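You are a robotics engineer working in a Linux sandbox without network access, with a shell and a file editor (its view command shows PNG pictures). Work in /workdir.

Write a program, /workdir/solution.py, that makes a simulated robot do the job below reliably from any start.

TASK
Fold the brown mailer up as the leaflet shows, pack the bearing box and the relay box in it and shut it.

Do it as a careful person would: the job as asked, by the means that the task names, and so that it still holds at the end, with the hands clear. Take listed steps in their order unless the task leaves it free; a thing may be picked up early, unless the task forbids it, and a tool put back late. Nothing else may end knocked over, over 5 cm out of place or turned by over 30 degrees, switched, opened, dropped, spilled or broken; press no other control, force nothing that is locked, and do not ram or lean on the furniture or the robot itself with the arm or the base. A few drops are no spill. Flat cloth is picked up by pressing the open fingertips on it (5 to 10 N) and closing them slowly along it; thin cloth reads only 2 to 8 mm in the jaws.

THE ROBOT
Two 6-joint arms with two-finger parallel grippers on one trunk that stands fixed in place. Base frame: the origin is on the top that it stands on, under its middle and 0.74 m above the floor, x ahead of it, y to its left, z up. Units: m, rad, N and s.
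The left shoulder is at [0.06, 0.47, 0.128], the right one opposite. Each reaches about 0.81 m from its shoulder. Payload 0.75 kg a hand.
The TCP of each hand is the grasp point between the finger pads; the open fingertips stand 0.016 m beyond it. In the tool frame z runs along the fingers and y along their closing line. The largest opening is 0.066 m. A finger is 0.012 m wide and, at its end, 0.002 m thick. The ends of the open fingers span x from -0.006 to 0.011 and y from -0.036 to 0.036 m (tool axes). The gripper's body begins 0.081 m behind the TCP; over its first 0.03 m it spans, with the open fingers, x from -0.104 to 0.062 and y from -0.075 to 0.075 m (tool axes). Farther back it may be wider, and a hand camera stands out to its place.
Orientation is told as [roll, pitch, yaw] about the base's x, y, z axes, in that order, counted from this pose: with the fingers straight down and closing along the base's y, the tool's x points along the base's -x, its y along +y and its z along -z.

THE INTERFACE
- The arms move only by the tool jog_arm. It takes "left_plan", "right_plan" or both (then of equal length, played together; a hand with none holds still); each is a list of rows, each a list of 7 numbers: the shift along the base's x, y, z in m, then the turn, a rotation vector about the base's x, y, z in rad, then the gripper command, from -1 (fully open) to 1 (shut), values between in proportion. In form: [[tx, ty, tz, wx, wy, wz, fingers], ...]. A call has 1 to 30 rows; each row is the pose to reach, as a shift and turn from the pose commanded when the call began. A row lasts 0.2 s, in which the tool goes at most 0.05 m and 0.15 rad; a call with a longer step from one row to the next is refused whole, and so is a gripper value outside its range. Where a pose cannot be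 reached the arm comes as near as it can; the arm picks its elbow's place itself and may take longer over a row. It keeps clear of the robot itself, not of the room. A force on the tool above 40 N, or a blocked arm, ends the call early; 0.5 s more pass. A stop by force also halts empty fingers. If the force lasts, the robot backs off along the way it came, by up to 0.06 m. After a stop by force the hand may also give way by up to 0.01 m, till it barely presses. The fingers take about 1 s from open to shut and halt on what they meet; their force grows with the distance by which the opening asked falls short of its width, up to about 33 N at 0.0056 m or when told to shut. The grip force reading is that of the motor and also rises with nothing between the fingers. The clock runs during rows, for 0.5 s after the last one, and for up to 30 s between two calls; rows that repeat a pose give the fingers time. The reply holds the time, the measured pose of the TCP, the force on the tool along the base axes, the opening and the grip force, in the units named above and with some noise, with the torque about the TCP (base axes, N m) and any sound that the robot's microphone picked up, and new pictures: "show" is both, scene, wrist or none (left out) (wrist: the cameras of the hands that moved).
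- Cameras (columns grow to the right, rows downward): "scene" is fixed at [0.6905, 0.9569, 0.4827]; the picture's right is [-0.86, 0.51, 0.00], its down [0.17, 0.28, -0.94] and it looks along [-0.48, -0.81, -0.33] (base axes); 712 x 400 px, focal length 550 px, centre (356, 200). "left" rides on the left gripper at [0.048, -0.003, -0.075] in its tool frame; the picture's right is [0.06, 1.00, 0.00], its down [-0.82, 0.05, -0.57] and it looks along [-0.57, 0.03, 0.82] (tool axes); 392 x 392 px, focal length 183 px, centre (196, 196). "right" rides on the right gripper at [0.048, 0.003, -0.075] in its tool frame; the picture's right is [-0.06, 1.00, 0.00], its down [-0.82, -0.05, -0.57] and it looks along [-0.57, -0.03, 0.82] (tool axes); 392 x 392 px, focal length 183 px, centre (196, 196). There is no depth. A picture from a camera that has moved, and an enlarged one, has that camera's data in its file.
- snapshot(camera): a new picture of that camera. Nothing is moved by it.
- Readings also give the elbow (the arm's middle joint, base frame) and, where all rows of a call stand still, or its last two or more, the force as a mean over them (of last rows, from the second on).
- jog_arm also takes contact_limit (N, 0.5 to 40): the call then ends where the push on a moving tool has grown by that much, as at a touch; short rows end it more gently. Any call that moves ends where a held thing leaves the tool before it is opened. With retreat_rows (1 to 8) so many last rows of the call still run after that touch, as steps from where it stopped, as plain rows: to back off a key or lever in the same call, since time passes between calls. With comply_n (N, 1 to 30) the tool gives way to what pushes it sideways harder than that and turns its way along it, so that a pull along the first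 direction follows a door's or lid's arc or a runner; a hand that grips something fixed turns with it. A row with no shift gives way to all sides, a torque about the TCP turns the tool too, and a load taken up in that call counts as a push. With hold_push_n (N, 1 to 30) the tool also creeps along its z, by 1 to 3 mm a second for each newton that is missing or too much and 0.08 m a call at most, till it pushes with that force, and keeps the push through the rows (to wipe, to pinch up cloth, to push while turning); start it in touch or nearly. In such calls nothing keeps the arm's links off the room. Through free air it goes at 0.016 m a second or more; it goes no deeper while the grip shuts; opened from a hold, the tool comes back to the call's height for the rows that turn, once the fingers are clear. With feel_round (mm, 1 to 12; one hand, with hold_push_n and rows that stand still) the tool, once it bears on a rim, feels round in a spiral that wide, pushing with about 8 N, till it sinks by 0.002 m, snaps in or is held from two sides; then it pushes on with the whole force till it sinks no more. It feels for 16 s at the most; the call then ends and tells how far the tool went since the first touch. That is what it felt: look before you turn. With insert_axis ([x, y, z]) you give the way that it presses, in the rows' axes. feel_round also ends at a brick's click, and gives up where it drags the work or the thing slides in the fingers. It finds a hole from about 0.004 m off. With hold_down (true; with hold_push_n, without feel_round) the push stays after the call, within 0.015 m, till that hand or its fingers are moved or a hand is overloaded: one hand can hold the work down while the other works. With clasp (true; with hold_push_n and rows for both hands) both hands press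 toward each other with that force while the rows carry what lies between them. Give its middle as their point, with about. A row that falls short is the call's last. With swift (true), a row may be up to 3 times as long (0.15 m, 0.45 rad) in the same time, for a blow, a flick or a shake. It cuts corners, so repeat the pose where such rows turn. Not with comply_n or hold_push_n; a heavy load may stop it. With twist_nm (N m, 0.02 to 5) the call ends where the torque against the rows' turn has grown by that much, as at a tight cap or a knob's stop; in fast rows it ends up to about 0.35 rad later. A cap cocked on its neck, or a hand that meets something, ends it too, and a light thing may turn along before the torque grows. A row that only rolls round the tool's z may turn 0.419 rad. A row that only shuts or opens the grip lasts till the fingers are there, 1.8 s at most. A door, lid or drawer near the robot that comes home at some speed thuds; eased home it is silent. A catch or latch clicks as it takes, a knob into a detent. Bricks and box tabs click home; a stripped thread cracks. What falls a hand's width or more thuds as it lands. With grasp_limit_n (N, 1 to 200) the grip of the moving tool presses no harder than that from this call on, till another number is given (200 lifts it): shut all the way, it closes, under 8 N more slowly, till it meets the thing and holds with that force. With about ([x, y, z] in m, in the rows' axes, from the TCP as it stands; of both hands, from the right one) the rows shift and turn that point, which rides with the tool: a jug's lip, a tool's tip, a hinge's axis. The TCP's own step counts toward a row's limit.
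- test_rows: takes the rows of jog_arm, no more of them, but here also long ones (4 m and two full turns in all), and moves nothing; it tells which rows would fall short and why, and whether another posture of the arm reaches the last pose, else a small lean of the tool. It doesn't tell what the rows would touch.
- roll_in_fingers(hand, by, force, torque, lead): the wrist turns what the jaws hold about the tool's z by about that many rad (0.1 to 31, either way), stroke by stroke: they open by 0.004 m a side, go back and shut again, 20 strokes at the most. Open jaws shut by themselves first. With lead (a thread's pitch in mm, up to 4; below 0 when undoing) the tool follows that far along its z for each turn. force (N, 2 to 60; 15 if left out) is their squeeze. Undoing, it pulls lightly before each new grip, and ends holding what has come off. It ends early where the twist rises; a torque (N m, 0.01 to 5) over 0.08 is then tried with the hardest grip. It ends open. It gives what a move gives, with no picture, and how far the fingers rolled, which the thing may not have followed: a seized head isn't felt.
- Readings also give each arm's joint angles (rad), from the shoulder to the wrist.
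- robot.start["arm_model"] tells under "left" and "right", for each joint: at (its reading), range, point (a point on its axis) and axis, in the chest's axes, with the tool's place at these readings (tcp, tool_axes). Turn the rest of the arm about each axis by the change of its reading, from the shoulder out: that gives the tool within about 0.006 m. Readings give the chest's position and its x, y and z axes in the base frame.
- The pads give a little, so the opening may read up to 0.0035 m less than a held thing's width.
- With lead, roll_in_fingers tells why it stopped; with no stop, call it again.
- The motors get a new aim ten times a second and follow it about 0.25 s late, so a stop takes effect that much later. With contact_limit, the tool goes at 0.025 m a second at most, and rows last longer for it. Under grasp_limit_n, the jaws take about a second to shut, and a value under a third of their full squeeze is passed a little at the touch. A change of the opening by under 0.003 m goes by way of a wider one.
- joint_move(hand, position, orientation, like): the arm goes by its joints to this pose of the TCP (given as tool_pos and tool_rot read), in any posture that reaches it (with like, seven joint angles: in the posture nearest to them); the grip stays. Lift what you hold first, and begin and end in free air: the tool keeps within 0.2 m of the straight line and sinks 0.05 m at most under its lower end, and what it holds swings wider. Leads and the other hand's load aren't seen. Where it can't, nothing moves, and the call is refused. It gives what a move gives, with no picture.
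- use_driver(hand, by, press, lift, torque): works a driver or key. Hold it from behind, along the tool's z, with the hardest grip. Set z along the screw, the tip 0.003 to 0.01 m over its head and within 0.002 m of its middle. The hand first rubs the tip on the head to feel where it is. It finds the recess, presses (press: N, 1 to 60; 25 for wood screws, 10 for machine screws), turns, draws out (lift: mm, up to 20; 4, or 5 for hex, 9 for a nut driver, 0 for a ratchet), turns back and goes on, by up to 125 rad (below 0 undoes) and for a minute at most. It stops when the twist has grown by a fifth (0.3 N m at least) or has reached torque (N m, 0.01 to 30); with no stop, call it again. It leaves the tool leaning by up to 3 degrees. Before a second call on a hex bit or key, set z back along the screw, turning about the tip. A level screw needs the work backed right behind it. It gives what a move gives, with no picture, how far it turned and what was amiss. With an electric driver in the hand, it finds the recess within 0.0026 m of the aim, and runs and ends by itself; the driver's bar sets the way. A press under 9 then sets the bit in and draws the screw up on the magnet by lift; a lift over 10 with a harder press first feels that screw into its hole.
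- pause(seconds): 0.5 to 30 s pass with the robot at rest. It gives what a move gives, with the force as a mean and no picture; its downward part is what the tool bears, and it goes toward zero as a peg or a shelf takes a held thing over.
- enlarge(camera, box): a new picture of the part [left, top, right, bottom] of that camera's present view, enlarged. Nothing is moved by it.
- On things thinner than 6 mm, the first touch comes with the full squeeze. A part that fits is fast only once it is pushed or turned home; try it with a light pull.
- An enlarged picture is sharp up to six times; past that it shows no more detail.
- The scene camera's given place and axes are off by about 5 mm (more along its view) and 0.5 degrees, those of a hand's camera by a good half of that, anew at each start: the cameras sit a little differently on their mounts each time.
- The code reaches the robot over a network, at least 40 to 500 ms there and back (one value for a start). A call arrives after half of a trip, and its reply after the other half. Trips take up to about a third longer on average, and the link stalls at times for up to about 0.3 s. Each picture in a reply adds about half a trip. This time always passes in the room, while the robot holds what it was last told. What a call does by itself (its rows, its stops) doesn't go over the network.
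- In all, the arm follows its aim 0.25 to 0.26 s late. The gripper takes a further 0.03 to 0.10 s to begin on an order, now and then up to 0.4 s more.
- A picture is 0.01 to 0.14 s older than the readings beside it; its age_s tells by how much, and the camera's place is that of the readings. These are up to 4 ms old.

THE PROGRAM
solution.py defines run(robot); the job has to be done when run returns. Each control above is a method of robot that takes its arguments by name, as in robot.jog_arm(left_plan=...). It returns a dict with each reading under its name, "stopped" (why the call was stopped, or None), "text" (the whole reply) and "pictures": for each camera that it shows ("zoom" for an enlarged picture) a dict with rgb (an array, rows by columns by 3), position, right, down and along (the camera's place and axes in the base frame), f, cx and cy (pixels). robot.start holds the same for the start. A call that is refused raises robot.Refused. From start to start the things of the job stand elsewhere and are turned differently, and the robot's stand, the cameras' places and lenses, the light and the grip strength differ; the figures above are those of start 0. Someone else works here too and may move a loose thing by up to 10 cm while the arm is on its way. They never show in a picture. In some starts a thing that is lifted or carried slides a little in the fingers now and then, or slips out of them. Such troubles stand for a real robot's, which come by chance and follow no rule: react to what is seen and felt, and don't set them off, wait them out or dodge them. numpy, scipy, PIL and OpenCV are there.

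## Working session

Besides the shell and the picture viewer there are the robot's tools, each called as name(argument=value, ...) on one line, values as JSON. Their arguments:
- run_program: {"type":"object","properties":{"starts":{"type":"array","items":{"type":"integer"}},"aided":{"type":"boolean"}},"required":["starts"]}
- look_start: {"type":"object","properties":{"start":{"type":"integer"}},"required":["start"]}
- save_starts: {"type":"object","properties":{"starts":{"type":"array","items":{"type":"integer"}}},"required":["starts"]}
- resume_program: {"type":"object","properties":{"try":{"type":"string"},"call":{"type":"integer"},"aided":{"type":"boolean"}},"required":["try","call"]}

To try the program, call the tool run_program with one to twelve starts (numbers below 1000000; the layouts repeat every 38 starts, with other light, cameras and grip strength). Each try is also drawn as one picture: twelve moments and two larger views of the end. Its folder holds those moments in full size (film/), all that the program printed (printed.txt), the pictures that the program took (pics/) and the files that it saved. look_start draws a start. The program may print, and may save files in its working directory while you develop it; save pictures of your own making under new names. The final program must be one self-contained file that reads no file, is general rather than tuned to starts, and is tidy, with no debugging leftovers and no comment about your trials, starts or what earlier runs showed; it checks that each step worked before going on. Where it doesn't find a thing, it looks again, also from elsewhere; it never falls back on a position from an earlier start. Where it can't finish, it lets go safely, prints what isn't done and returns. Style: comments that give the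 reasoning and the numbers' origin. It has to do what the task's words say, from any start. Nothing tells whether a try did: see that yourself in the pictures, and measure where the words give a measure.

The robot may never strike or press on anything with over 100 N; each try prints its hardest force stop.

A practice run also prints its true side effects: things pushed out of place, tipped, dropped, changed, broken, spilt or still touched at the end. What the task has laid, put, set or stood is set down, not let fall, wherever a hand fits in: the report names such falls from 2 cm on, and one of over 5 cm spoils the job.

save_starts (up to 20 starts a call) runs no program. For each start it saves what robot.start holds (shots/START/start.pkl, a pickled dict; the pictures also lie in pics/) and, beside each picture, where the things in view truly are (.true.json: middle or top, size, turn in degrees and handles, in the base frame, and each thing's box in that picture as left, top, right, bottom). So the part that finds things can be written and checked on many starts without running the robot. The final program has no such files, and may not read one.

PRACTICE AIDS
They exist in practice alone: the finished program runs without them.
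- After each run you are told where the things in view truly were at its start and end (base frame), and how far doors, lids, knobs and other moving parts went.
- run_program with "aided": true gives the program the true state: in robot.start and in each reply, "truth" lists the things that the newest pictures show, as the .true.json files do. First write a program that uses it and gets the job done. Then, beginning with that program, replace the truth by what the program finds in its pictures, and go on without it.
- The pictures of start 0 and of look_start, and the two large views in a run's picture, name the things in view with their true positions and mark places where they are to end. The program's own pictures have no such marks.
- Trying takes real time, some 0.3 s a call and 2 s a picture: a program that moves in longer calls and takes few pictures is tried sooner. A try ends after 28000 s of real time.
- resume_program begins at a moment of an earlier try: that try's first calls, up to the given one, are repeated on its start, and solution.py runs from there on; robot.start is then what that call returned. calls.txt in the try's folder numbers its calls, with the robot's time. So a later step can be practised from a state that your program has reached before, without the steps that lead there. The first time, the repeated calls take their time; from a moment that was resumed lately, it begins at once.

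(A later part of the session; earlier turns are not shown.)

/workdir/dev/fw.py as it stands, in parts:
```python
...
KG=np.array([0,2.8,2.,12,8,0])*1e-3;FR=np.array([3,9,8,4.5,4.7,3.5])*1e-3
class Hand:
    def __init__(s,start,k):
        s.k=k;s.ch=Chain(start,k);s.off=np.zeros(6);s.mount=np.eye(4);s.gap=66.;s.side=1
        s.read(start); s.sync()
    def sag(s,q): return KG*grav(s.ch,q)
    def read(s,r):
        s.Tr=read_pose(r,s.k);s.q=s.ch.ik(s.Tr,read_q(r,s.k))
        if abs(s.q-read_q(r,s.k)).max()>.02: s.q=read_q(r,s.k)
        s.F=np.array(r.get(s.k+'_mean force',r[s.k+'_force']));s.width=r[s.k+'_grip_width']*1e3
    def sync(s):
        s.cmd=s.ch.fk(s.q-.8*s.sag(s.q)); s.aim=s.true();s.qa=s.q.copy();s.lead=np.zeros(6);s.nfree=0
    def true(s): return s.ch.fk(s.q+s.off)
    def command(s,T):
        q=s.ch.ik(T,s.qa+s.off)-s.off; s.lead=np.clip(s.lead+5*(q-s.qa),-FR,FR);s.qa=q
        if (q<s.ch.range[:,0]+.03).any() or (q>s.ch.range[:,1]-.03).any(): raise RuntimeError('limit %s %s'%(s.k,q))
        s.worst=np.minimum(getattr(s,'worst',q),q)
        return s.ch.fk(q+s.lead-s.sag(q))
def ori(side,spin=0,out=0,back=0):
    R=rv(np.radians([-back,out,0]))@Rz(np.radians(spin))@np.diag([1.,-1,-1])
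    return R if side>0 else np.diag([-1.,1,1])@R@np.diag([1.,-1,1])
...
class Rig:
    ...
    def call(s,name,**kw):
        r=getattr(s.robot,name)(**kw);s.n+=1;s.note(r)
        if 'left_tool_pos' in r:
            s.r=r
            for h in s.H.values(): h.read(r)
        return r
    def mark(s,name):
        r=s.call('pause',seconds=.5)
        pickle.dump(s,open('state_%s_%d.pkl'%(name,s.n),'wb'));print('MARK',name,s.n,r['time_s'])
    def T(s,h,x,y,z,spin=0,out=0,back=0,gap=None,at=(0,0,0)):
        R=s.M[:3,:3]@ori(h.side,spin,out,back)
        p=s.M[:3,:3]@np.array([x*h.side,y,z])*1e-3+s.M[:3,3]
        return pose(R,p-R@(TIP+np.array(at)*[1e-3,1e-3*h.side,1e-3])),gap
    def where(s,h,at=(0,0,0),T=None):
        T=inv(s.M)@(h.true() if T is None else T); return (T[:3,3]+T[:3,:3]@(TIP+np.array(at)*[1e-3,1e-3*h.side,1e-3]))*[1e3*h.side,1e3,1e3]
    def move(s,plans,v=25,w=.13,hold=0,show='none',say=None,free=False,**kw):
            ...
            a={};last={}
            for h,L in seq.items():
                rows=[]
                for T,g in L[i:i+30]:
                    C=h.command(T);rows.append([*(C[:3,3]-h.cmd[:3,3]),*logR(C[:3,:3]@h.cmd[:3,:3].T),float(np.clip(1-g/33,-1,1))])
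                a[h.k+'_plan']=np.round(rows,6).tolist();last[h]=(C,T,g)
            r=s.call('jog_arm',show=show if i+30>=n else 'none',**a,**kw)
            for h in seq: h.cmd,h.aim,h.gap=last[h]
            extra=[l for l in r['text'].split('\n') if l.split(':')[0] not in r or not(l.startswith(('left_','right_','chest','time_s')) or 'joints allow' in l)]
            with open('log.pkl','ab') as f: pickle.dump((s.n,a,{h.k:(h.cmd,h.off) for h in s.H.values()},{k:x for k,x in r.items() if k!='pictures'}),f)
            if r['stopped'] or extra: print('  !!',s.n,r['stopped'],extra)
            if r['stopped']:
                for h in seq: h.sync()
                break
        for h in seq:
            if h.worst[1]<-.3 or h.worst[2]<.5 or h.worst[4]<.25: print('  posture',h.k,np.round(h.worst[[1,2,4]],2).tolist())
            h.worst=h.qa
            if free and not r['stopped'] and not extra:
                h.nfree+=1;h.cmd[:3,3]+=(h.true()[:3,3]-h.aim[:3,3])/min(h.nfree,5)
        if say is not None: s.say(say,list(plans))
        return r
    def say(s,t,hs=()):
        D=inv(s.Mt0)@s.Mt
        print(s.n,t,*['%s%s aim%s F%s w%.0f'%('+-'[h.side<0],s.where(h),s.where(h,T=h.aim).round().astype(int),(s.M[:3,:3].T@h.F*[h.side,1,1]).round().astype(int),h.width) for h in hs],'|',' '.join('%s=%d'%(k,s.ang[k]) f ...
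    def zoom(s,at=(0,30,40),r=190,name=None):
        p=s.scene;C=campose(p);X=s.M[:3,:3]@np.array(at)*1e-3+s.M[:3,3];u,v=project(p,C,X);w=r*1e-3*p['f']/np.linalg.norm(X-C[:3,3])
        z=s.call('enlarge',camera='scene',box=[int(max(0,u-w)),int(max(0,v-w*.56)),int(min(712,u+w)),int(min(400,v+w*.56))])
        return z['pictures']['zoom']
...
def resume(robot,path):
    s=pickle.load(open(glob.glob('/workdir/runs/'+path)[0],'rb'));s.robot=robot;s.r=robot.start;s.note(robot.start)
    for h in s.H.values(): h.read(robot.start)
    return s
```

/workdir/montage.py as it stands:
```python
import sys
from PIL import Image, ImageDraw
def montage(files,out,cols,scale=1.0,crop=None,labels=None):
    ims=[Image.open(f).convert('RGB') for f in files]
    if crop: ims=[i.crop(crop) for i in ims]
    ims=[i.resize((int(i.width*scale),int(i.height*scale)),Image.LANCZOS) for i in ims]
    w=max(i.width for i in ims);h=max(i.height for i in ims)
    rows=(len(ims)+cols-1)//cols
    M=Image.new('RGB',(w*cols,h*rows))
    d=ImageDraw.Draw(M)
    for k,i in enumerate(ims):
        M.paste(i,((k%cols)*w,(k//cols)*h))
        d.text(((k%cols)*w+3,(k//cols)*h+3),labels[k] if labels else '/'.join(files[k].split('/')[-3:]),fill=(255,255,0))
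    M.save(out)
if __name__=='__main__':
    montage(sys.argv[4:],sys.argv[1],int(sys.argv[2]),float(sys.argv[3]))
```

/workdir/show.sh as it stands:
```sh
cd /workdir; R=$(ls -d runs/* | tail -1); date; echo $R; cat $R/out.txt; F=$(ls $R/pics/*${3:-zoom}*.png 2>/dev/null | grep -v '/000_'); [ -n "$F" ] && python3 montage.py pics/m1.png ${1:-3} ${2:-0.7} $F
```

```bash
sh /workdir/show.sh 3 0.7 _
```

```text
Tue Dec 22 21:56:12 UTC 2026
runs/010_start15
  posture left [-0.32, 2.22, 0.41]
9 down +[226.2  -0.7   1.1] aim[226   0   1] F[8 3 4] w0 -[39.8 -0.6  5.5] aim[40  0  0] F[ 7  1 11] w66 |  | M [0 0] 0 t0
10 s +[217.7  -2.6   0.9] aim[213   0   1] F[22  5 14] w0 | front=0 | M [-1  0] 0 t0
11 s +[217.4  -0.6   1.6] aim[211   0   5] F[  6   1 -10] w0 | front=0 outer-=0 | M [-2  0] 0 t0
12 s +[217.1  -0.6   5.6] aim[211   0   9] F[ 8  0 -9] w0 | front=0 inner+=0 outer+=1 outer-=0 top+=0 | M [-2  0] 0 t0
13 s +[211.6   0.4  12.9] aim[211   0  13] F[ 0  1 -9] w0 | front=0 inner+=1 outer+=0 outer-=0 top+=1 | M [-2  0] 0 t0
14 s +[210.8   0.3  16.8] aim[211   0  17] F[ 0  0 -9] w0 | front=0 inner+=1 outer+=0 outer-=0 top+=1 | M [-2  0] 0 t0
15 s +[230.2  -0.6  17.2] aim[230   0  17] F[-10  -4  -4] w0 | front=0 inner+=1 outer+=0 outer-=0 top+=1 | M [-2  0] 0 t0
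16 s +[228.8  -0.6   0.8] aim[228   0   1] F[ 3 -3 12] w0 | front=0 inner+=1 outer+=0 outer-=0 top+=1 | M [-1  0] 0 t0
  !! 17 stopped in row 4 (left hand): the force on the tool passed its limit at 40 N (the readings are from after the stop); the commanded pose is now the measured one ['stops so far: 1, the hardest at 40 N', 'stopped in row 4 (left hand): the force on the tool passed its limit at 40 N (the readings are from after the stop); the commanded pose is now the measured one']
17 s +[225.6  -1.3   1.1] aim[226  -1   1] F[-1  0 -2] w0 | front=0 inner+=1 outer+=0 outer-=0 top+=1 | M [-1  0] 0 t0
  !! 18 None ['stops so far: 1, the hardest at 40 N']
18 s +[194.8   0.2   9.6] aim[190   0  12] F[13  5  0] w0 | front=0 inner+=2 outer+=3 top+=2 | M [-23   2] 0 t0
  !! 19 None ['stops so far: 1, the hardest at 40 N']
19 s +[173.3  -0.3  22.6] aim[170   0  25] F[10  5 -1] w0 | bear-=0 front=0 inner+=4 outer+=6 top+=5 | M [-43   4] -1 t0
  !! 20 None ['stops so far: 1, the hardest at 40 N']
20 f +[153.1   0.5  27.3] aim[150   0  30] F[10  2  1] w0 | bear-=0 front=0 inner+=6 outer+=7 outer-=0 top+=6 | M [-62   5] -1 t0
  !! 21 None ['stops so far: 1, the hardest at 40 N']
21 f +[200.2   0.5  30.4] aim[200   0  30] F[-11  -3  -3] w0 | bear-=0 front=0 inner+=0 outer-=0 top+=0 | M [-62   5] -1 t0
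  !! 22 None ['stops so far: 1, the hardest at 40 N']
22 f +[131.9   0.3  35.1] aim[130   0  35] F[ 9  4 -1] w0 | bear-=0 front=0 inner+=0 outer-=0 top+=0 | M [-62   5] -1 t0
  !! 23 None ['stops so far: 1, the hardest at 40 N']
23 f +[191.3   0.3  35.8] aim[190   0  35] F[-11  -3  -4] w0 | bear-=0 front=0 inner+=0 outer-=0 top+=0 | M [-62   5] -1 t0
  !! 24 None ['stops so far: 1, the hardest at 40 N']
24 f +[111.    1.7  42.5] aim[110   0  42] F[10  3 -1] w0 | bear-=0 front=0 inner+=0 outer-=0 top+=0 | M [-62   5] -1 t0
  !! 25 None ['stops so far: 1, the hardest at 40 N']
25 f +[170.4   0.5  41.8] aim[170   0  42] F[-9 -4 -3] w0 | bear-=0 front=0 inner+=0 outer-=0 top+=0 | M [-62   5] -1 t0
  !! 26 None ['stops so far: 1, the hardest at 40 N']
26 f +[97.1 -1.1 44.5] aim[96  0 45] F[10  2 -1] w0 | bear-=0 front=0 inner+=0 outer-=0 top+=0 | M [-62   5] -1 t0
  !! 28 None ['stops so far: 1, the hardest at 40 N']
28 f +[159.7  -1.3  45.4] aim[160   0  45] F[-11  -4  -2] w0 | bear-=0 front=0 inner+=0 outer-=0 top+=0 | M [-62   5] -1 t0
  !! 29 None ['stops so far: 1, the hardest at 40 N']
29 f +[76.9  0.4 44. ] aim[75  0 42] F[11  2 -1] w0 | bear-=0 front=0 inner+=0 outer-=0 top+=0 | M [-62   5] -1 t0
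  !! 31 None ['stops so far: 1, the hardest at 40 N']
31 f +[149.9  -0.5  45.2] aim[150   0  45] F[-10  -3  -4] w0 | bear-=0 front=0 inner+=0 outer-=0 top+=0 | M [-62   5] -1 t0
32 wait | bear-=0 front=0 inner+=0 outer-=0 top+=0 | M [-62   5] -1 t0
33 wait | bear-=0 front=0 inner+=0 outer-=0 top+=0 | M [-62   5] -1 t0
34 wait | bear-=0 front=0 inner+=0 top+=0 | M [-62   5] -1 t0
35 wait | bear-=0 front=0 inner+=0 top+=0 | M [-62   5] -1 t0
```

View /workdir/pics/m1.png

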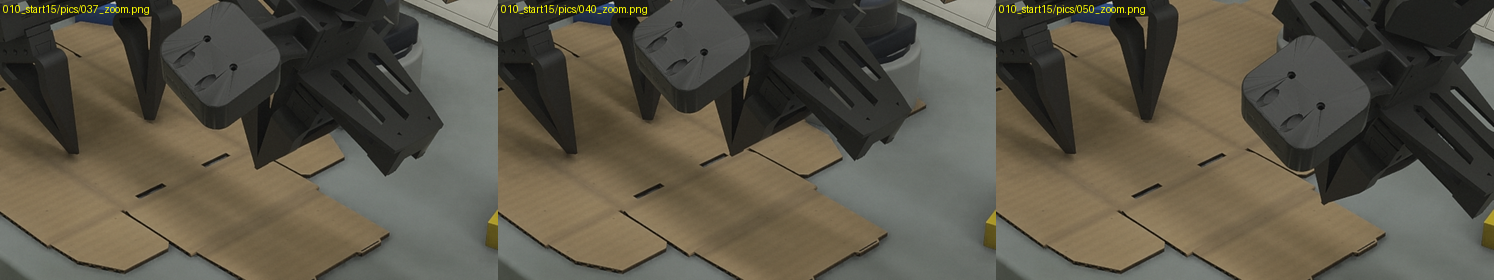

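```bash
cd /workdir; python3 - <<'EOF'
s=open('dev/fw.py').read()
s=s.replace("'chest','time_s'))","'chest','time_s','stops so far'))")
s=s.replace("print('  !!',s.n,r['stopped'],extra)","print('  !!',s.n,extra)")
s=s.replace("for h in seq: h.sync()","for h in s.H.values(): h.sync()")
s=s.replace("if s.ang[k]),","if abs(s.ang[k])>=1),")
s=s.replace("s.where(h),s.where(h,T=h.aim)","s.where(h,h.at),s.where(h,h.at,T=h.aim)")
s=s.replace("        R=s.M[:3,:3]@ori(h.side,spin,out,back)\n","        R=s.M[:3,:3]@ori(h.side,spin,out,back);h.at=at\n")
s=s.replace("class Hand:\n","class Hand:\n    at=(0,0,0)\n")
open('dev/fw.py','w').write(s)
EOF
cat > solution.py <<'EOF'
import sys; sys.path.insert(0,'/workdir/dev')
from fw import *
def run(robot):
    sys.stdout=open('out.txt','w',buffering=1)
    g=resume(robot,'008_start15/state_cal*');P,N=g.P,g.N
    o=(90,14,0,50,(0,25,0))
    g.move({P:[(221,0,60,*o),(221,0,10,*o)],N:[(40,0,50,0,15,0,66),(40,0,12,0,15,0,66)]},free=True)
    g.move({P:[(221,0,0,*o)],N:[(40,0,-4,0,15,0,66)]},v=5,say='down')
    for x,z in[(216,1.5),(213,5),(211,10),(208,20),(200,40),(185,62),(235,62)]:
        g.move({P:[(x,0,z,*o)]},v=4,say='s')
        if z==20: g.call('snapshot',camera=P.k)
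    if g.ang['outer+']+g.ang['top+']<6: return
    o=(90,25,0,0)
    g.move({P:[(235,0,62,*o),(235,0,5,*o),(205,0,5,*o)]},say='s')
    for x,z in[(150,30),(200,30),(130,35),(190,35),(110,42),(170,42),(96,45),(160,45),(75,42),(150,45)]:
        g.move({P:[(x,0,z,*o)]},v=15,say='f')
        if x in(75,): g.zoom((80,0,50),150)
    for t in(1,3,10):
        g.call('pause',seconds=t);g.say('wait')
    g.zoom((80,0,50),150)
EOF
```

```text
(no output)
```

resume_program(try="008_start15", call=7, aided=true)

```text
start 15: the program ran to its end; ended at 33 s after 10 calls; force stops 0; side effects: spares mailer is still touched; picture: runs/011_start15/film.png
truly, at the start (base frame, m): brown mailer middle [0.168, -0.023, 0.002], turned 90.0 degrees; bearing box middle [0.031, -0.185, 0.008], turned 96.0 degrees; brown mailer inside top [0.164, -0.023, 0.003], turned 90.0 degrees; relay box middle [0.049, 0.185, 0.009], turned -166.0 degrees; brown mailer right front ear middle [0.25, 0.09, 0.002], turned to -0.0 degrees (shut 90.0, open 0.0); brown mailer front wall middle [0.251, -0.023, 0.002], turned to 0.0 degrees (shut 90.0, open 0.0); brown mailer left front ear middle [0.249, -0.137, 0.002], turned to -0.0 degrees (shut 90.0, open 0.0); brown mailer right outer wall middle [0.168, 0.1, 0.002], turned to -0.0 degrees (shut 90.0, open 0.0); brown mailer right wall top middle [0.168, 0.133, 0.002], turned to 0.0 degrees (shut 90.0, open 0.0); brown mailer left inner wall middle [0.167, -0.211, 0.002], turned to 0.0 degrees (shut 90.0, open 0.0); brown mailer right inner wall middle [0.168, 0.165, 0.002], turned to 0.0 degrees (shut 90.0, open 0.0); brown mailer left wall top middle [0.167, -0.179, 0.002], turned to 0.0 degrees (shut 90.0, open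 0.0); brown mailer left outer wall middle [0.167, -0.146, 0.002], turned to -0.0 degrees (shut 90.0, open 0.0); brown mailer right back ear middle [0.086, 0.091, 0.002], turned to 0.0 degrees (shut 90.0, open 0.0); brown mailer back wall middle [0.084, -0.023, 0.002], turned to -0.0 degrees (shut 90.0, open 0.0); brown mailer left back ear middle [0.085, -0.137, 0.002], turned to 0.0 degrees (shut 90.0, open 0.0)
truly, at the end (base frame, m): brown mailer middle [0.168, -0.02, 0.002], turned 90.0 degrees; bearing box middle [0.031, -0.185, 0.008], turned 96.0 degrees; brown mailer inside top [0.164, -0.02, 0.003], turned 90.0 degrees; relay box middle [0.049, 0.185, 0.009], turned -166.0 degrees; brown mailer left outer wall middle [0.168, -0.143, 0.002], turned to 0.0 degrees (shut 90.0, open 0.0); brown mailer right inner wall middle [0.168, 0.168, 0.003], turned to -0.4 degrees (shut 90.0, open 0.0); brown mailer back wall middle [0.085, -0.02, 0.002], turned to 0.0 degrees (shut 90.0, open 0.0); brown mailer front wall middle [0.251, -0.02, 0.002], turned to 0.0 degrees (shut 90.0, open 0.0); brown mailer right wall top middle [0.168, 0.136, 0.002], turned to -0.4 degrees (shut 90.0, open 0.0); brown mailer left back ear middle [0.086, -0.134, 0.002], turned to 0.0 degrees (shut 90.0, open 0.0); brown mailer left front ear middle [0.25, -0.134, 0.002], turned to 0.0 degrees (shut 90.0, open 0.0); brown mailer left wall top middle [0.168, -0.176, 0.002], turned to -0.0 degrees (shut 90.0, open 0.0); brown mailer right outer wall middle [0.168, 0.103, 0.002], turned to 0.9 degrees (shut 90.0, open 0.0); brown mailer left inner wall middle [0.168, -0.208, 0.002], turned to -0.0 degrees (shut 90.0, open 0.0); brown mailer right front ear middle [0.25, 0.093, 0.002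], turned to 0.0 degrees (shut 90.0, open 0.0); brown mailer right back ear middle [0.086, 0.094, 0.002], turned to 0.0 degrees (shut 90.0, open 0.0)
truly, parts that move: brown mailer right front ear turns from 90 (shut) to 0 (open) degrees: -0 at the start, -0 to -0 on the way, 0 at the end; brown mailer front wall turns from 90 (shut) to 0 (open) degrees: 0 at the start, 0 to 0.1 on the way, 0 at the end; brown mailer left front ear turns from 90 (shut) to 0 (open) degrees: -0 at the start, -0 to -0 on the way, 0 at the end; brown mailer right outer wall turns from 90 (shut) to 0 (open) degrees: -0 at the start, -0 to 2.1 on the way, 0.9 at the end; brown mailer right wall top turns from 90 (shut) to 0 (open) degrees: 0 at the start, -0.4 to 7.1 on the way, -0.4 at the end; brown mailer left inner wall turns from 90 (shut) to 0 (open) degrees: 0 at the start, 0 to 0 on the way, -0 at the end; brown mailer right inner wall turns from 90 (shut) to 0 (open) degrees: 0 at the start, -0.4 to 7.2 on the way, -0.4 at the end; brown mailer left wall top turns from 90 (shut) to 0 (open) degrees: 0 at the start, 0 to 0 on the way, -0 at the end
```

```bash
sh /workdir/show.sh 3 0.7 _
```

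```text
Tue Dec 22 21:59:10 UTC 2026
runs/011_start15
9 down +[221.5  -1.9   1.5] aim[221   0   0] F[ 3 -2 16] w51 -[36.6  0.   5. ] aim[40  0 -4] F[-3 -1  9] w66 |  | M [2 0] 0 t0
10 s +[219.7  -1.8   1.5] aim[216   0   1] F[13  3  3] w51 |  | M [3 0] 0 t0
11 s +[219.6  -1.7   3.6] aim[213   0   5] F[ 9  2 -4] w52 |  | M [3 0] 0 t0
12 s +[219.   -1.8   6.5] aim[211   0  10] F[ 9  0 -9] w52 | outer+=2 | M [3 0] 0 t0
13 s +[217.6  -1.9  16.4] aim[208   0  20] F[10  0 -9] w52 | inner+=7 top+=7 | M [3 0] 0 t0
15 s +[200.4   0.8  40.1] aim[200   0  40] F[ 0 -1 -9] w51 |  | M [3 0] 0 t0
16 s +[186.   -0.9  61.8] aim[185   0  62] F[ 1  0 -8] w51 |  | M [3 0] 0 t0
17 s +[235.4   0.5  62.8] aim[235   0  62] F[-10  -3  -3] w51 |  | M [3 0] 0 t0
```

View /workdir/pics/m1.png

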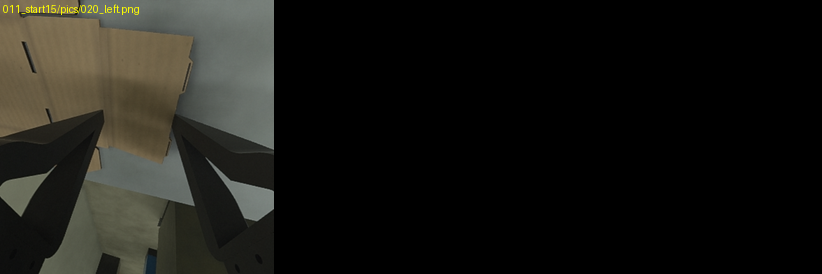

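```bash
cd /workdir; cat >> dev/fw.py <<'EOF'
def retruth(s):
    s.M=s.M@inv(s.Mt0)@s.Mt; s.Mt0=s.Mt.copy()
Rig.retruth=retruth
EOF
cat > solution.py <<'EOF'
import sys; sys.path.insert(0,'/workdir/dev')
from fw import *
def run(robot):
    sys.stdout=open('out.txt','w',buffering=1)
    g=resume(robot,'008_start15/state_cal*');P,N=g.P,g.N
    o=(0,10,0,66)
    both=lambda *w,**k:g.move({P:w,N:w},**k)
    both((125,0,12,*o),free=True)
    both((125,0,0,*o),(125,-40,0,*o),(125,-36,20,*o),v=6,say='drag')
    g.retruth()
    o=(0,10,-25,0)
    g.move({P:[(30,-135,50,*o),(30,-135,-15,*o)],N:[(125,0,12,0,20,0,66),(125,0,-4,0,20,0,66)]},say='hold')
    g.mark('front')
    def arc(a,r=45): return (30,-54-r*np.cos(np.radians(a))-3*np.sin(np.radians(a)),r*np.sin(np.radians(a))-3*np.cos(np.radians(a)))
    o=(0,10,-55,0)
    g.move({P:[(30,-125,-15,*o),(30,-106,-12,*o)]},say='under')
    g.zoom((0,-80,20),150)
    prev=0
    for a,b in((10,10),(20,20),(30,20),(45,20),(60,20),(90,30),(120,50),(140,60)):
        g.move({P:[(*arc(t),*o) for t in np.linspace(prev,a,5)]},v=15,hold=3,say='to%d'%a)
        if b!=a: g.move({P:[(*arc(t),*o) for t in np.linspace(a,b,4)]},v=25,hold=2,say='   back')
        prev=b
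    for t in(1,3,10):
        g.call('pause',seconds=t);g.say('wait')
    g.zoom((0,-50,30),150)
EOF
```

```text
(no output)
```

resume_program(try="008_start15", call=7, aided=true)

```text
start 15: the program crashed; ended at 25 s after 4 calls; force stops 0; side effects: spares mailer left side is still touched; picture: runs/012_start15/film.png
truly, at the start (base frame, m): brown mailer middle [0.168, -0.023, 0.002], turned 90.0 degrees; bearing box middle [0.031, -0.185, 0.008], turned 96.0 degrees; brown mailer inside top [0.164, -0.023, 0.003], turned 90.0 degrees; relay box middle [0.049, 0.185, 0.009], turned -166.0 degrees; brown mailer right front ear middle [0.25, 0.09, 0.002], turned to -0.0 degrees (shut 90.0, open 0.0); brown mailer front wall middle [0.251, -0.023, 0.002], turned to 0.0 degrees (shut 90.0, open 0.0); brown mailer left front ear middle [0.249, -0.137, 0.002], turned to -0.0 degrees (shut 90.0, open 0.0); brown mailer right outer wall middle [0.168, 0.1, 0.002], turned to -0.0 degrees (shut 90.0, open 0.0); brown mailer right wall top middle [0.168, 0.133, 0.002], turned to 0.0 degrees (shut 90.0, open 0.0); brown mailer left inner wall middle [0.167, -0.211, 0.002], turned to 0.0 degrees (shut 90.0, open 0.0); brown mailer right inner wall middle [0.168, 0.165, 0.002], turned to 0.0 degrees (shut 90.0, open 0.0); brown mailer left wall top middle [0.167, -0.179, 0.002], turned to 0.0 degrees (shut 90.0, open 0.0); brown mailer left outer wall middle [0.167, -0.146, 0.002], turned to -0.0 degrees (shut 90.0, open 0.0); brown mailer right back ear middle [0.086, 0.091, 0.002], turned to 0.0 degrees (shut 90.0, open 0.0); brown mailer back wall middle [0.084, -0.023, 0.002], turned to -0.0 degrees (shut 90.0, open 0.0); brown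 mailer left back ear middle [0.085, -0.137, 0.002], turned to 0.0 degrees (shut 90.0, open 0.0)
truly, at the end (base frame, m): brown mailer middle [0.204, -0.02, 0.002], turned 89.0 degrees; bearing box middle [0.031, -0.185, 0.008], turned 96.0 degrees; brown mailer inside top [0.2, -0.02, 0.003], turned 89.0 degrees; relay box middle [0.049, 0.185, 0.009], turned -166.0 degrees; brown mailer left outer wall middle [0.202, -0.143, 0.001], turned to -0.1 degrees (shut 90.0, open 0.0); brown mailer left wall top middle [0.202, -0.175, 0.001], turned to 0.8 degrees (shut 90.0, open 0.0); brown mailer front wall middle [0.287, -0.021, 0.002], turned to 0.1 degrees (shut 90.0, open 0.0); brown mailer left inner wall middle [0.201, -0.208, 0.002], turned to -0.0 degrees (shut 90.0, open 0.0); brown mailer left front ear middle [0.284, -0.134, 0.002], turned to 0.1 degrees (shut 90.0, open 0.0); brown mailer left back ear middle [0.12, -0.132, 0.002], turned to 0.1 degrees (shut 90.0, open 0.0); brown mailer right front ear middle [0.288, 0.093, 0.002], turned to 0.1 degrees (shut 90.0, open 0.0); brown mailer back wall middle [0.12, -0.018, 0.002], turned to 0.0 degrees (shut 90.0, open 0.0); brown mailer right outer wall middle [0.206, 0.103, 0.002], turned to -0.0 degrees (shut 90.0, open 0.0); brown mailer left lid wing middle [0.036, -0.121, 0.002], turned to 0.0 degrees (shut 90.0, open 0.0); brown mailer right wall top middle [0.206, 0.136, 0.002], turned to 0.6 degrees (shut 90.0, open 0.0); brown mailer lid middle [0.038, -0.017, 0.002], turned to -0.0 degrees (shut 90.0, open 0.0)
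truly, parts that move: brown mailer right front ear turns from 90 (shut) to 0 (open) degrees: -0 at the start, -0 to 0.1 on the way, 0.1 at the end; brown mailer front wall turns from 90 (shut) to 0 (open) degrees: 0 at the start, 0 to 0.1 on the way, 0.1 at the end; brown mailer left front ear turns from 90 (shut) to 0 (open) degrees: -0 at the start, -0 to 0.1 on the way, 0.1 at the end; brown mailer right outer wall turns from 90 (shut) to 0 (open) degrees: -0 at the start, -0 to -0 on the way, -0 at the end; brown mailer right wall top turns from 90 (shut) to 0 (open) degrees: 0 at the start, 0 to 0.6 on the way, 0.6 at the end; brown mailer left inner wall turns from 90 (shut) to 0 (open) degrees: 0 at the start, 0 to 0 on the way, -0 at the end; brown mailer right inner wall turns from 90 (shut) to 0 (open) degrees: 0 at the start, 0 to 0 on the way, -0 at the end; brown mailer left wall top turns from 90 (shut) to 0 (open) degrees: 0 at the start, 0 to 0.8 on the way, 0.8 at the end
Traceback (most recent call last):
  File "solution.py", line 16, in run
    g.move({P:[(30,-125,-15,*o),(30,-106,-12,*o)]},say='under')
    ~~~~~~^^^^^^^^^^^^^^^^^^^^^^^^^^^^^^^^^^^^^^^^^^^^^^^^^^^^^
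  File "/workdir/dev/fw.py", line 86, in move
    C=h.command(T);rows.append([*(C[:3,3]-h.cmd[:3,3]),*logR(C[:3,:3]@h.cmd[:3,:3].T),float(np.clip(1-g/33,-1,1))])
  File "/workdir/dev/fw.py", line 25, in command
    if (q<s.ch.range[:,0]+.03).any() or (q>s.ch.range[:,1]-.03).any(): raise RuntimeError('limit %s %s'%(s.k,q))
                                                                       ^^^^^^^^^^^^^^^^^^^^^^^^^^^^^^^^^^^^^^^^^
RuntimeError: limit left [ 0.8  1.2  0.5  0.6  1.8 -0.7]
```

```bash
sh /workdir/show.sh 3 0.7 _
```

```text
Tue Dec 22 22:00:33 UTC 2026
runs/012_start15
9 drag +[125.7 -36.4  18.8] aim[125 -36  20] F[ 1 -1 -8] w66 -[124.7 -36.8  18.8] aim[125 -36  20] F[ 0 -1 -9] w66 |  | M [  0 -33] 0 t0
10 hold +[  29.1 -134.4  -11.2] aim[  30 -135  -15] F[-1 -1  4] w0 -[121.   -1.8   4.7] aim[125   0  -4] F[ 6  0 26] w66 |  | M [ 3 -3] -1 t0
MARK front 11 24.8
```

View /workdir/pics/m1.png

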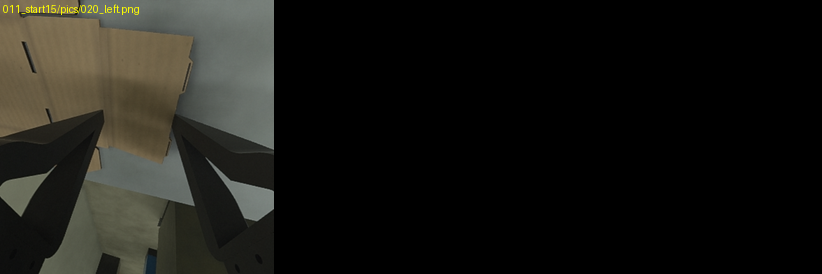

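```bash
cd /workdir; cat > solution.py <<'EOF'
import sys; sys.path.insert(0,'/workdir/dev')
from fw import *
def run(robot):
    sys.stdout=open('out.txt','w',buffering=1)
    g=resume(robot,'012_start15/state_front*');P,N=g.P,g.N
    def arc(a,r=42): return (70,-54-r*np.cos(np.radians(a))-4*np.sin(np.radians(a)),r*np.sin(np.radians(a))-4*np.cos(np.radians(a)))
    o=(0,25,-42,0)
    g.move({P:[(70,-130,-18,*o),(70,-106,-15,*o)]},say='under')
    g.zoom((0,-80,20),150)
    prev=0
    for a,b in((10,10),(20,10),(30,10),(45,10),(60,10),(90,20),(120,40),(140,50)):
        g.move({P:[(*arc(t),*o) for t in np.linspace(prev,a,5)]},v=15,hold=3,say='to%d'%a)
        if b!=a: g.move({P:[(*arc(t),*o) for t in np.linspace(a,b,4)]},v=25,hold=2,say='   back')
        prev=b
    for t in(1,3,10):
        g.call('pause',seconds=t);g.say('wait')
    g.zoom((0,-50,30),150)
EOF
```

```text
(no output)
```

resume_program(try="012_start15", call=11, aided=true)

```text
start 15: the program ran to its end; ended at 74 s after 21 calls; force stops 0; side effects: spares mailer left side is still touched; picture: runs/013_start15/film.png
truly, at the start (base frame, m): brown mailer middle [0.168, -0.023, 0.002], turned 90.0 degrees; bearing box middle [0.031, -0.185, 0.008], turned 96.0 degrees; brown mailer inside top [0.164, -0.023, 0.003], turned 90.0 degrees; relay box middle [0.049, 0.185, 0.009], turned -166.0 degrees; brown mailer right front ear middle [0.25, 0.09, 0.002], turned to -0.0 degrees (shut 90.0, open 0.0); brown mailer front wall middle [0.251, -0.023, 0.002], turned to 0.0 degrees (shut 90.0, open 0.0); brown mailer left front ear middle [0.249, -0.137, 0.002], turned to -0.0 degrees (shut 90.0, open 0.0); brown mailer right outer wall middle [0.168, 0.1, 0.002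], turned to -0.0 degrees (shut 90.0, open 0.0); brown mailer right wall top middle [0.168, 0.133, 0.002], turned to 0.0 degrees (shut 90.0, open 0.0); brown mailer left inner wall middle [0.167, -0.211, 0.002], turned to 0.0 degrees (shut 90.0, open 0.0); brown mailer right inner wall middle [0.168, 0.165, 0.002], turned to 0.0 degrees (shut 90.0, open 0.0); brown mailer left wall top middle [0.167, -0.179, 0.002], turned to 0.0 degrees (shut 90.0, open 0.0); brown mailer left outer wall middle [0.167, -0.146, 0.002], turned to -0.0 degrees (shut 90.0, open 0.0); brown mailer right back ear middle [0.086, 0.091, 0.002], turned to 0.0 degrees (shut 90.0, open 0.0); brown mailer back wall middle [0.084, -0.023, 0.002], turned to -0.0 degrees (shut 90.0, open 0.0); brown mailer left back ear middle [0.085, -0.137, 0.002], turned to 0.0 degrees (shut 90.0, open 0.0)
truly, at the end (base frame, m): brown mailer middle [0.192, -0.015, 0.002], turned 94.0 degrees; bearing box middle [0.031, -0.185, 0.008], turned 96.0 degrees; brown mailer inside top [0.188, -0.015, 0.003], turned 94.0 degrees; relay box middle [0.049, 0.185, 0.009], turned -166.0 degrees; brown mailer left outer wall middle [0.2, -0.138, 0.001], turned to -0.1 degrees (shut 90.0, open 0.0); brown mailer left wall top middle [0.203, -0.17, 0.001], turned to 0.9 degrees (shut 90.0, open 0.0); brown mailer left inner wall middle [0.205, -0.203, 0.002], turned to -0.0 degrees (shut 90.0, open 0.0); brown mailer right front ear middle [0.266, 0.104, 0.002], turned to 0.1 degrees (shut 90.0, open 0.0); brown mailer front wall middle [0.275, -0.009, 0.002], turned to -0.0 degrees (shut 90.0, open 0.0); brown mailer left front ear middle [0.282, -0.123, 0.002], turned to 1.2 degrees (shut 90.0, open 0.0); brown mailer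 left back ear middle [0.118, -0.134, 0.002], turned to 1.2 degrees (shut 90.0, open 0.0); brown mailer right outer wall middle [0.184, 0.108, 0.002], turned to 0.0 degrees (shut 90.0, open 0.0); brown mailer right wall top middle [0.181, 0.141, 0.002], turned to 0.5 degrees (shut 90.0, open 0.0); brown mailer back wall middle [0.108, -0.021, 0.002], turned to 0.0 degrees (shut 90.0, open 0.0); brown mailer left lid wing middle [0.033, -0.129, 0.002], turned to 1.3 degrees (shut 90.0, open 0.0); brown mailer right inner wall middle [0.179, 0.173, 0.002], turned to -0.0 degrees (shut 90.0, open 0.0)
truly, parts that move: brown mailer right front ear turns from 90 (shut) to 0 (open) degrees: -0 at the start, -0 to 0.1 on the way, 0.1 at the end; brown mailer front wall turns from 90 (shut) to 0 (open) degrees: 0 at the start, 0 to 4.8 on the way, -0 at the end; brown mailer left front ear turns from 90 (shut) to 0 (open) degrees: -0 at the start, -0 to 7 on the way, 1.2 at the end; brown mailer right outer wall turns from 90 (shut) to 0 (open) degrees: -0 at the start, -0.3 to -0 on the way, 0 at the end; brown mailer right wall top turns from 90 (shut) to 0 (open) degrees: 0 at the start, 0 to 0.6 on the way, 0.5 at the end; brown mailer left inner wall turns from 90 (shut) to 0 (open) degrees: 0 at the start, 0 to 0 on the way, -0 at the end; brown mailer right inner wall turns from 90 (shut) to 0 (open) degrees: 0 at the start, 0 to 0 on the way, -0 at the end; brown mailer left wall top turns from 90 (shut) to 0 (open) degrees: 0 at the start, 0 to 0.9 on the way, 0.9 at the end
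```

```bash
sh /workdir/show.sh 3 0.7 _; cat /workdir/runs/012*/calls.txt
```

```text
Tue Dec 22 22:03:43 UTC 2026
runs/013_start15
12 under +[  72.2 -108.5  -16.9] aim[  70 -106  -15] F[-12 -15  -7] w0 |  | M [ 4 -2] -1 t0
14 to10 +[  75.8 -102.    -0.1] aim[ 70 -96   3] F[-4 -8 -8] w0 | bear-=4 fear-=4 front=2 outer-=5 wing-=2 | M [5 2] 1 t5
15 to20 +[  76.1 -102.     4.2] aim[ 70 -95  11] F[ -9 -12 -12] w0 | bear-=5 fear-=5 front=2 outer-=6 wing-=3 | M [5 2] 1 t6
16    back +[  73.4 -104.2    6.2] aim[ 70 -96   3] F[8 6 2] w0 | bear-=4 fear-=4 front=2 outer-=5 wing-=2 | M [5 2] 1 t5
17 to30 +[ 76.2 -99.4  14. ] aim[ 70 -92  18] F[-11 -16  -8] w0 | back=1 bear-=7 fear-=6 front=3 outer-=7 wing-=3 | M [6 5] 2 t8
18    back +[  73.4 -102.3    6.4] aim[ 70 -96   3] F[11 10  3] w0 | bear-=2 fear-=2 front=2 outer-=2 wing-=1 | M [6 5] 2 t3
19 to45 +[ 75.7 -96.2  23.4] aim[ 70 -87  27] F[-11 -17  -8] w0 | back=1 bear-=7 fear-=7 front=4 outer-=7 wing-=3 | M [7 9] 4 t8
20    back +[ 71.7 -99.9   6.8] aim[ 70 -96   3] F[10 10  3] w0 | bear-=1 fear-=1 wing-=1 | M [8 9] 4 t0
21 to60 +[ 70.3 -76.9  32.2] aim[ 70 -78  34] F[-12 -14  -5] w0 | bear-=1 fear-=1 wing-=1 | M [ 8 10] 4 t0
22    back +[ 69.3 -96.9   9.3] aim[ 70 -96   3] F[ 9 10  5] w0 | bear-=1 fear-=1 wing-=1 | M [8 9] 4 t0
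23 to90 +[ 69.5 -56.3  39.9] aim[ 70 -58  42] F[-12 -13  -5] w0 | bear-=1 fear-=1 wing-=1 | M [8 9] 4 t0
24    back +[ 70.  -96.7  13.7] aim[ 70 -95  11] F[10 11  3] w0 | bear-=1 fear-=1 wing-=1 | M [8 9] 4 t0
25 to120 +[ 71.4 -35.2  36.7] aim[ 70 -36  38] F[-11 -12  -5] w0 | bear-=1 fear-=1 | M [8 9] 4 t0
26    back +[ 71.6 -89.8  27.3] aim[ 70 -89  24] F[10 11  2] w0 | bear-=1 fear-=1 wing-=1 | M [8 9] 4 t0
27 to140 +[ 70.  -23.   29.6] aim[ 70 -24  30] F[-11 -11  -6] w0 | bear-=1 fear-=1 | M [8 9] 4 t0
28    back +[ 70.9 -87.4  33.3] aim[ 70 -84  30] F[10 11  1] w0 | bear-=1 fear-=1 wing-=1 | M [8 9] 4 t0
29 wait | bear-=1 fear-=1 wing-=1 | M [8 9] 4 t0
30 wait | bear-=1 fear-=1 wing-=1 | M [8 9] 4 t0
31 wait | bear-=1 fear-=1 wing-=1 | M [8 9] 4 t0
1 2.4 s jog_arm
2 4.9 s jog_arm
3 7.4 s jog_arm
4 9.6 s jog_arm
5 12.1 s jog_arm
6 15.2 s jog_arm
7 16.3 s pause
8 17.8 s jog_arm
9 21.0 s jog_arm
10 23.7 s jog_arm
11 24.8 s pause
```

```bash
cd /workdir; cat > solution.py <<'EOF'
import sys; sys.path.insert(0,'/workdir/dev')
from fw import *
def run(robot):
    sys.stdout=open('out.txt','w',buffering=1)
    g=resume(robot,'012_start15/state_front*');P,N=g.P,g.N
    def arc(a,r=42): return (50,-54-r*np.cos(np.radians(a))-4*np.sin(np.radians(a)),r*np.sin(np.radians(a))-4*np.cos(np.radians(a)))
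    o=(0,20,-42,0)
    g.move({P:[(70,-135,-18,*o)],N:[(125,0,25,0,20,0,66),(10,22,25,0,20,0,50),(10,22,10,0,20,0,50)]},say='under')
    g.retruth()
    g.move({P:[(50,-106,-15,*o)],N:[(10,22,-3,0,20,0,50)]},v=8,say='under')
    prev=0
    for a,b in((10,10),(20,20),(30,10),(45,10),(60,10),(90,20),(120,40),(140,50)):
        g.move({P:[(*arc(t),*o) for t in np.linspace(prev,a,5)]},v=15,hold=2,say='to%d'%a)
        if a==30: g.zoom((0,-80,20),150)
        if a==45 and g.ang['front']<10: return
        if b!=a: g.move({P:[(*arc(t),*o) for t in np.linspace(a,b,4)]},v=25,say='   back')
        prev=b
    for t in(1,3,10):
        g.call('pause',seconds=t);g.say('wait')
    g.zoom((0,-50,30),150)
EOF
```

```text
(no output)
```

resume_program(try="012_start15", call=11, aided=true)

```text
start 15: the program ran to its end; ended at 71 s after 21 calls; force stops 0; side effects: spares mailer is still touched; picture: runs/014_start15/film.png
truly, at the start (base frame, m): brown mailer middle [0.168, -0.023, 0.002], turned 90.0 degrees; bearing box middle [0.031, -0.185, 0.008], turned 96.0 degrees; brown mailer inside top [0.164, -0.023, 0.003], turned 90.0 degrees; relay box middle [0.049, 0.185, 0.009], turned -166.0 degrees; brown mailer right front ear middle [0.25, 0.09, 0.002], turned to -0.0 degrees (shut 90.0, open 0.0); brown mailer front wall middle [0.251, -0.023, 0.002], turned to 0.0 degrees (shut 90.0, open 0.0); brown mailer left front ear middle [0.249, -0.137, 0.002], turned to -0.0 degrees (shut 90.0, open 0.0); brown mailer right outer wall middle [0.168, 0.1, 0.002], turned to -0.0 degrees (shut 90.0, open 0.0); brown mailer right wall top middle [0.168, 0.133, 0.002], turned to 0.0 degrees (shut 90.0, open 0.0); brown mailer left inner wall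 middle [0.167, -0.211, 0.002], turned to 0.0 degrees (shut 90.0, open 0.0); brown mailer right inner wall middle [0.168, 0.165, 0.002], turned to 0.0 degrees (shut 90.0, open 0.0); brown mailer left wall top middle [0.167, -0.179, 0.002], turned to 0.0 degrees (shut 90.0, open 0.0); brown mailer left outer wall middle [0.167, -0.146, 0.002], turned to -0.0 degrees (shut 90.0, open 0.0); brown mailer right back ear middle [0.086, 0.091, 0.002], turned to 0.0 degrees (shut 90.0, open 0.0); brown mailer back wall middle [0.084, -0.023, 0.002], turned to -0.0 degrees (shut 90.0, open 0.0); brown mailer left back ear middle [0.085, -0.137, 0.002], turned to 0.0 degrees (shut 90.0, open 0.0)
truly, at the end (base frame, m): brown mailer middle [0.193, -0.009, 0.002], turned 97.0 degrees; bearing box middle [0.032, -0.187, 0.008], turned 97.0 degrees; brown mailer inside top [0.189, -0.01, 0.003], turned 97.0 degrees; relay box middle [0.049, 0.185, 0.009], turned -166.0 degrees; brown mailer front wall middle [0.27, 0.0, 0.019], turned to 36.5 degrees (shut 90.0, open 0.0); brown mailer back wall middle [0.11, -0.02, 0.002], turned to 0.0 degrees (shut 90.0, open 0.0); brown mailer right front ear middle [0.255, 0.113, 0.018], turned to 0.1 degrees (shut 90.0, open 0.0); brown mailer left outer wall middle [0.208, -0.131, 0.002], turned to 0.0 degrees (shut 90.0, open 0.0); brown mailer left back ear middle [0.125, -0.132, 0.002], turned to 0.1 degrees (shut 90.0, open 0.0); brown mailer left front ear middle [0.283, -0.113, 0.018], turned to 0.1 degrees (shut 90.0, open 0.0); brown mailer right outer wall middle [0.177, 0.113, 0.002], turned to 0.1 degrees (shut 90.0, open 0.0); brown mailer left wall top middle [0.212, -0.164, 0.002], turned to 0.8 degrees (shut 90.0, open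 0.0); brown mailer right back ear middle [0.097, 0.093, 0.002], turned to 0.0 degrees (shut 90.0, open 0.0); brown mailer lid middle [0.028, -0.03, 0.002], turned to -0.0 degrees (shut 90.0, open 0.0); brown mailer left lid wing middle [0.041, -0.132, 0.002], turned to 0.1 degrees (shut 90.0, open 0.0); brown mailer right wall top middle [0.173, 0.145, 0.002], turned to 0.5 degrees (shut 90.0, open 0.0)
truly, parts that move: brown mailer right front ear turns from 90 (shut) to 0 (open) degrees: -0 at the start, -0 to 0.1 on the way, 0.1 at the end; brown mailer front wall turns from 90 (shut) to 0 (open) degrees: 0 at the start, 0 to 70.9 on the way, 36.5 at the end; brown mailer left front ear turns from 90 (shut) to 0 (open) degrees: -0 at the start, -0 to 0.1 on the way, 0.1 at the end; brown mailer right outer wall turns from 90 (shut) to 0 (open) degrees: -0 at the start, -0 to 0.2 on the way, 0.1 at the end; brown mailer right wall top turns from 90 (shut) to 0 (open) degrees: 0 at the start, 0 to 0.6 on the way, 0.5 at the end; brown mailer left inner wall turns from 90 (shut) to 0 (open) degrees: 0 at the start, 0 to 0 on the way, -0 at the end; brown mailer right inner wall turns from 90 (shut) to 0 (open) degrees: 0 at the start, 0 to 0 on the way, -0 at the end; brown mailer left wall top turns from 90 (shut) to 0 (open) degrees: 0 at the start, 0 to 0.8 on the way, 0.8 at the end
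```

```bash
sh /workdir/show.sh 3 0.9 _
```

```text
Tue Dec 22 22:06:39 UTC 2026
runs/014_start15
12 under +[  70.2 -136.6  -15.6] aim[  70 -135  -18] F[-2 -1  2] w0 -[10.9 22.3 12. ] aim[10 22 10] F[2 0 5] w51 |  | M [ 2 -3] -1 t0
13 under +[  51.3 -107.2  -18. ] aim[  50 -106  -15] F[-12 -17  -7] w0 -[ 8.7 22.9  5.5] aim[10 22 -3] F[12  3 14] w51 |  | M [ 3 -1] 0 t0
14 to10 +[  54.6 -103.9   -1.5] aim[ 50 -96   3] F[ -9 -13 -12] w0 | front=12 | M [5 1] 1 t0
15 to20 +[  56.7 -101.6    2.6] aim[ 50 -95  11] F[-14 -18 -12] w0 | front=15 | M [6 2] 1 t1
16 to30 +[ 56.9 -99.3   8.4] aim[ 50 -92  18] F[-14 -19 -12] w0 | front=21 | M [6 2] 2 t1
18    back +[  53.3 -105.4    7.3] aim[ 50 -96   3] F[8 6 2] w0 | front=12 | M [6 2] 2 t0
19 to45 +[ 57.  -97.3  20.7] aim[ 50 -87  27] F[-14 -21  -9] w0 | front=25 | M [7 4] 3 t1
20    back +[  55.2 -104.3    6.8] aim[ 50 -96   3] F[13 11  3] w0 | front=9 | M [7 4] 3 t0
21 to60 +[ 58.4 -93.4  28.8] aim[ 50 -78  34] F[-14 -21  -8] w0 | front=31 | M [8 6] 4 t0
22    back +[  53.4 -101.6    8. ] aim[ 50 -96   3] F[13 11  4] w0 | front=11 | M [8 5] 4 t0
23 to90 +[ 57.9 -75.9  41.5] aim[ 50 -58  42] F[-12 -20  -4] w0 | front=50 | M [10  9] 6 t0
24    back +[ 50.9 -95.6  15.1] aim[ 50 -95  11] F[12 13  2] w0 | front=23 | M [10  9] 6 t0
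25 to120 +[ 56.1 -52.   39.4] aim[ 50 -36  38] F[-10 -17  -2] w0 | front=69 | M [12 12] 8 t0
26    back +[ 51.9 -88.5  27.5] aim[ 50 -89  24] F[12 13  3] w0 | front=33 | M [12 11] 8 t0
27 to140 +[ 58.3 -46.6  28.7] aim[ 50 -24  30] F[-11 -19  -2] w0 | front=70 | M [12 12] 8 t0
28    back +[ 52.  -85.9  33.5] aim[ 50 -84  30] F[11 12  2] w0 | front=36 | M [12 12] 8 t0
29 wait | front=36 | M [12 12] 8 t0
30 wait | front=36 | M [12 12] 8 t0
31 wait | front=36 | M [12 11] 8 t0
```

View /workdir/pics/m1.png

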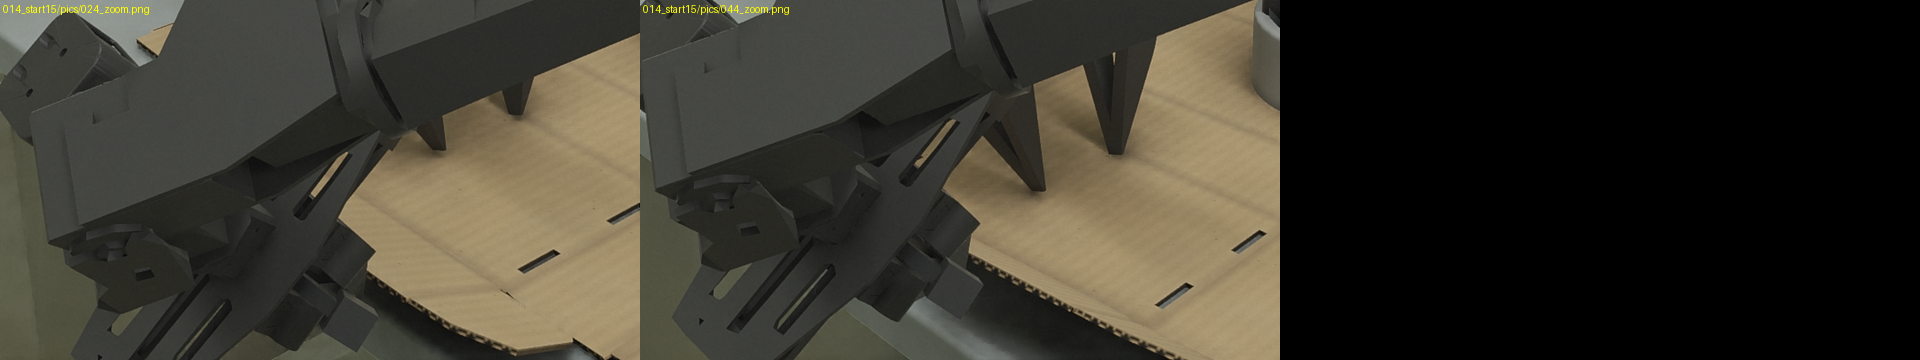

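```bash
cd /workdir; cat > solution.py <<'EOF'
import sys; sys.path.insert(0,'/workdir/dev')
from fw import *
def run(robot):
    sys.stdout=open('out.txt','w',buffering=1)
    g=resume(robot,'012_start15/state_front*');P,N=g.P,g.N
    def arc(a,r=44): return (0,-54-r*np.cos(np.radians(a))-2*np.sin(np.radians(a)),r*np.sin(np.radians(a))-2*np.cos(np.radians(a)))
    o=(0,25,-35,0)
    g.move({P:[(0,-135,-18,*o)],N:[(125,0,25,0,20,0,66),(0,33,25,0,20,0,36),(0,33,10,0,20,0,36)]})
    g.retruth()
    g.move({P:[(0,-108,-15,*o)],N:[(0,33,-5,0,20,0,36)]},v=8,say='under')
    prev=0
    for a,b in((50,50),(100,25),(120,35),(120,35),(150,45),(175,55),(190,60),(190,60)):
        g.retruth()
        g.move({P:[(*arc(t),*o) for t in np.linspace(prev,a,7)]},v=25,say='to%d'%a)
        if a==50 and g.ang['front']<10: return
        if b!=a: g.move({P:[(*arc(t),*o) for t in np.linspace(a,b,5)]},v=25,say='   back')
        prev=b
    for t in(3,10):
        g.call('pause',seconds=t);g.say('wait')
    g.move({P:[(0,-130,50,*o),(180,-60,90,0,10,0,0)]},say='away')
    g.zoom((0,-30,30),150)
    g.mark('fup')
EOF
```

```text
(no output)
```

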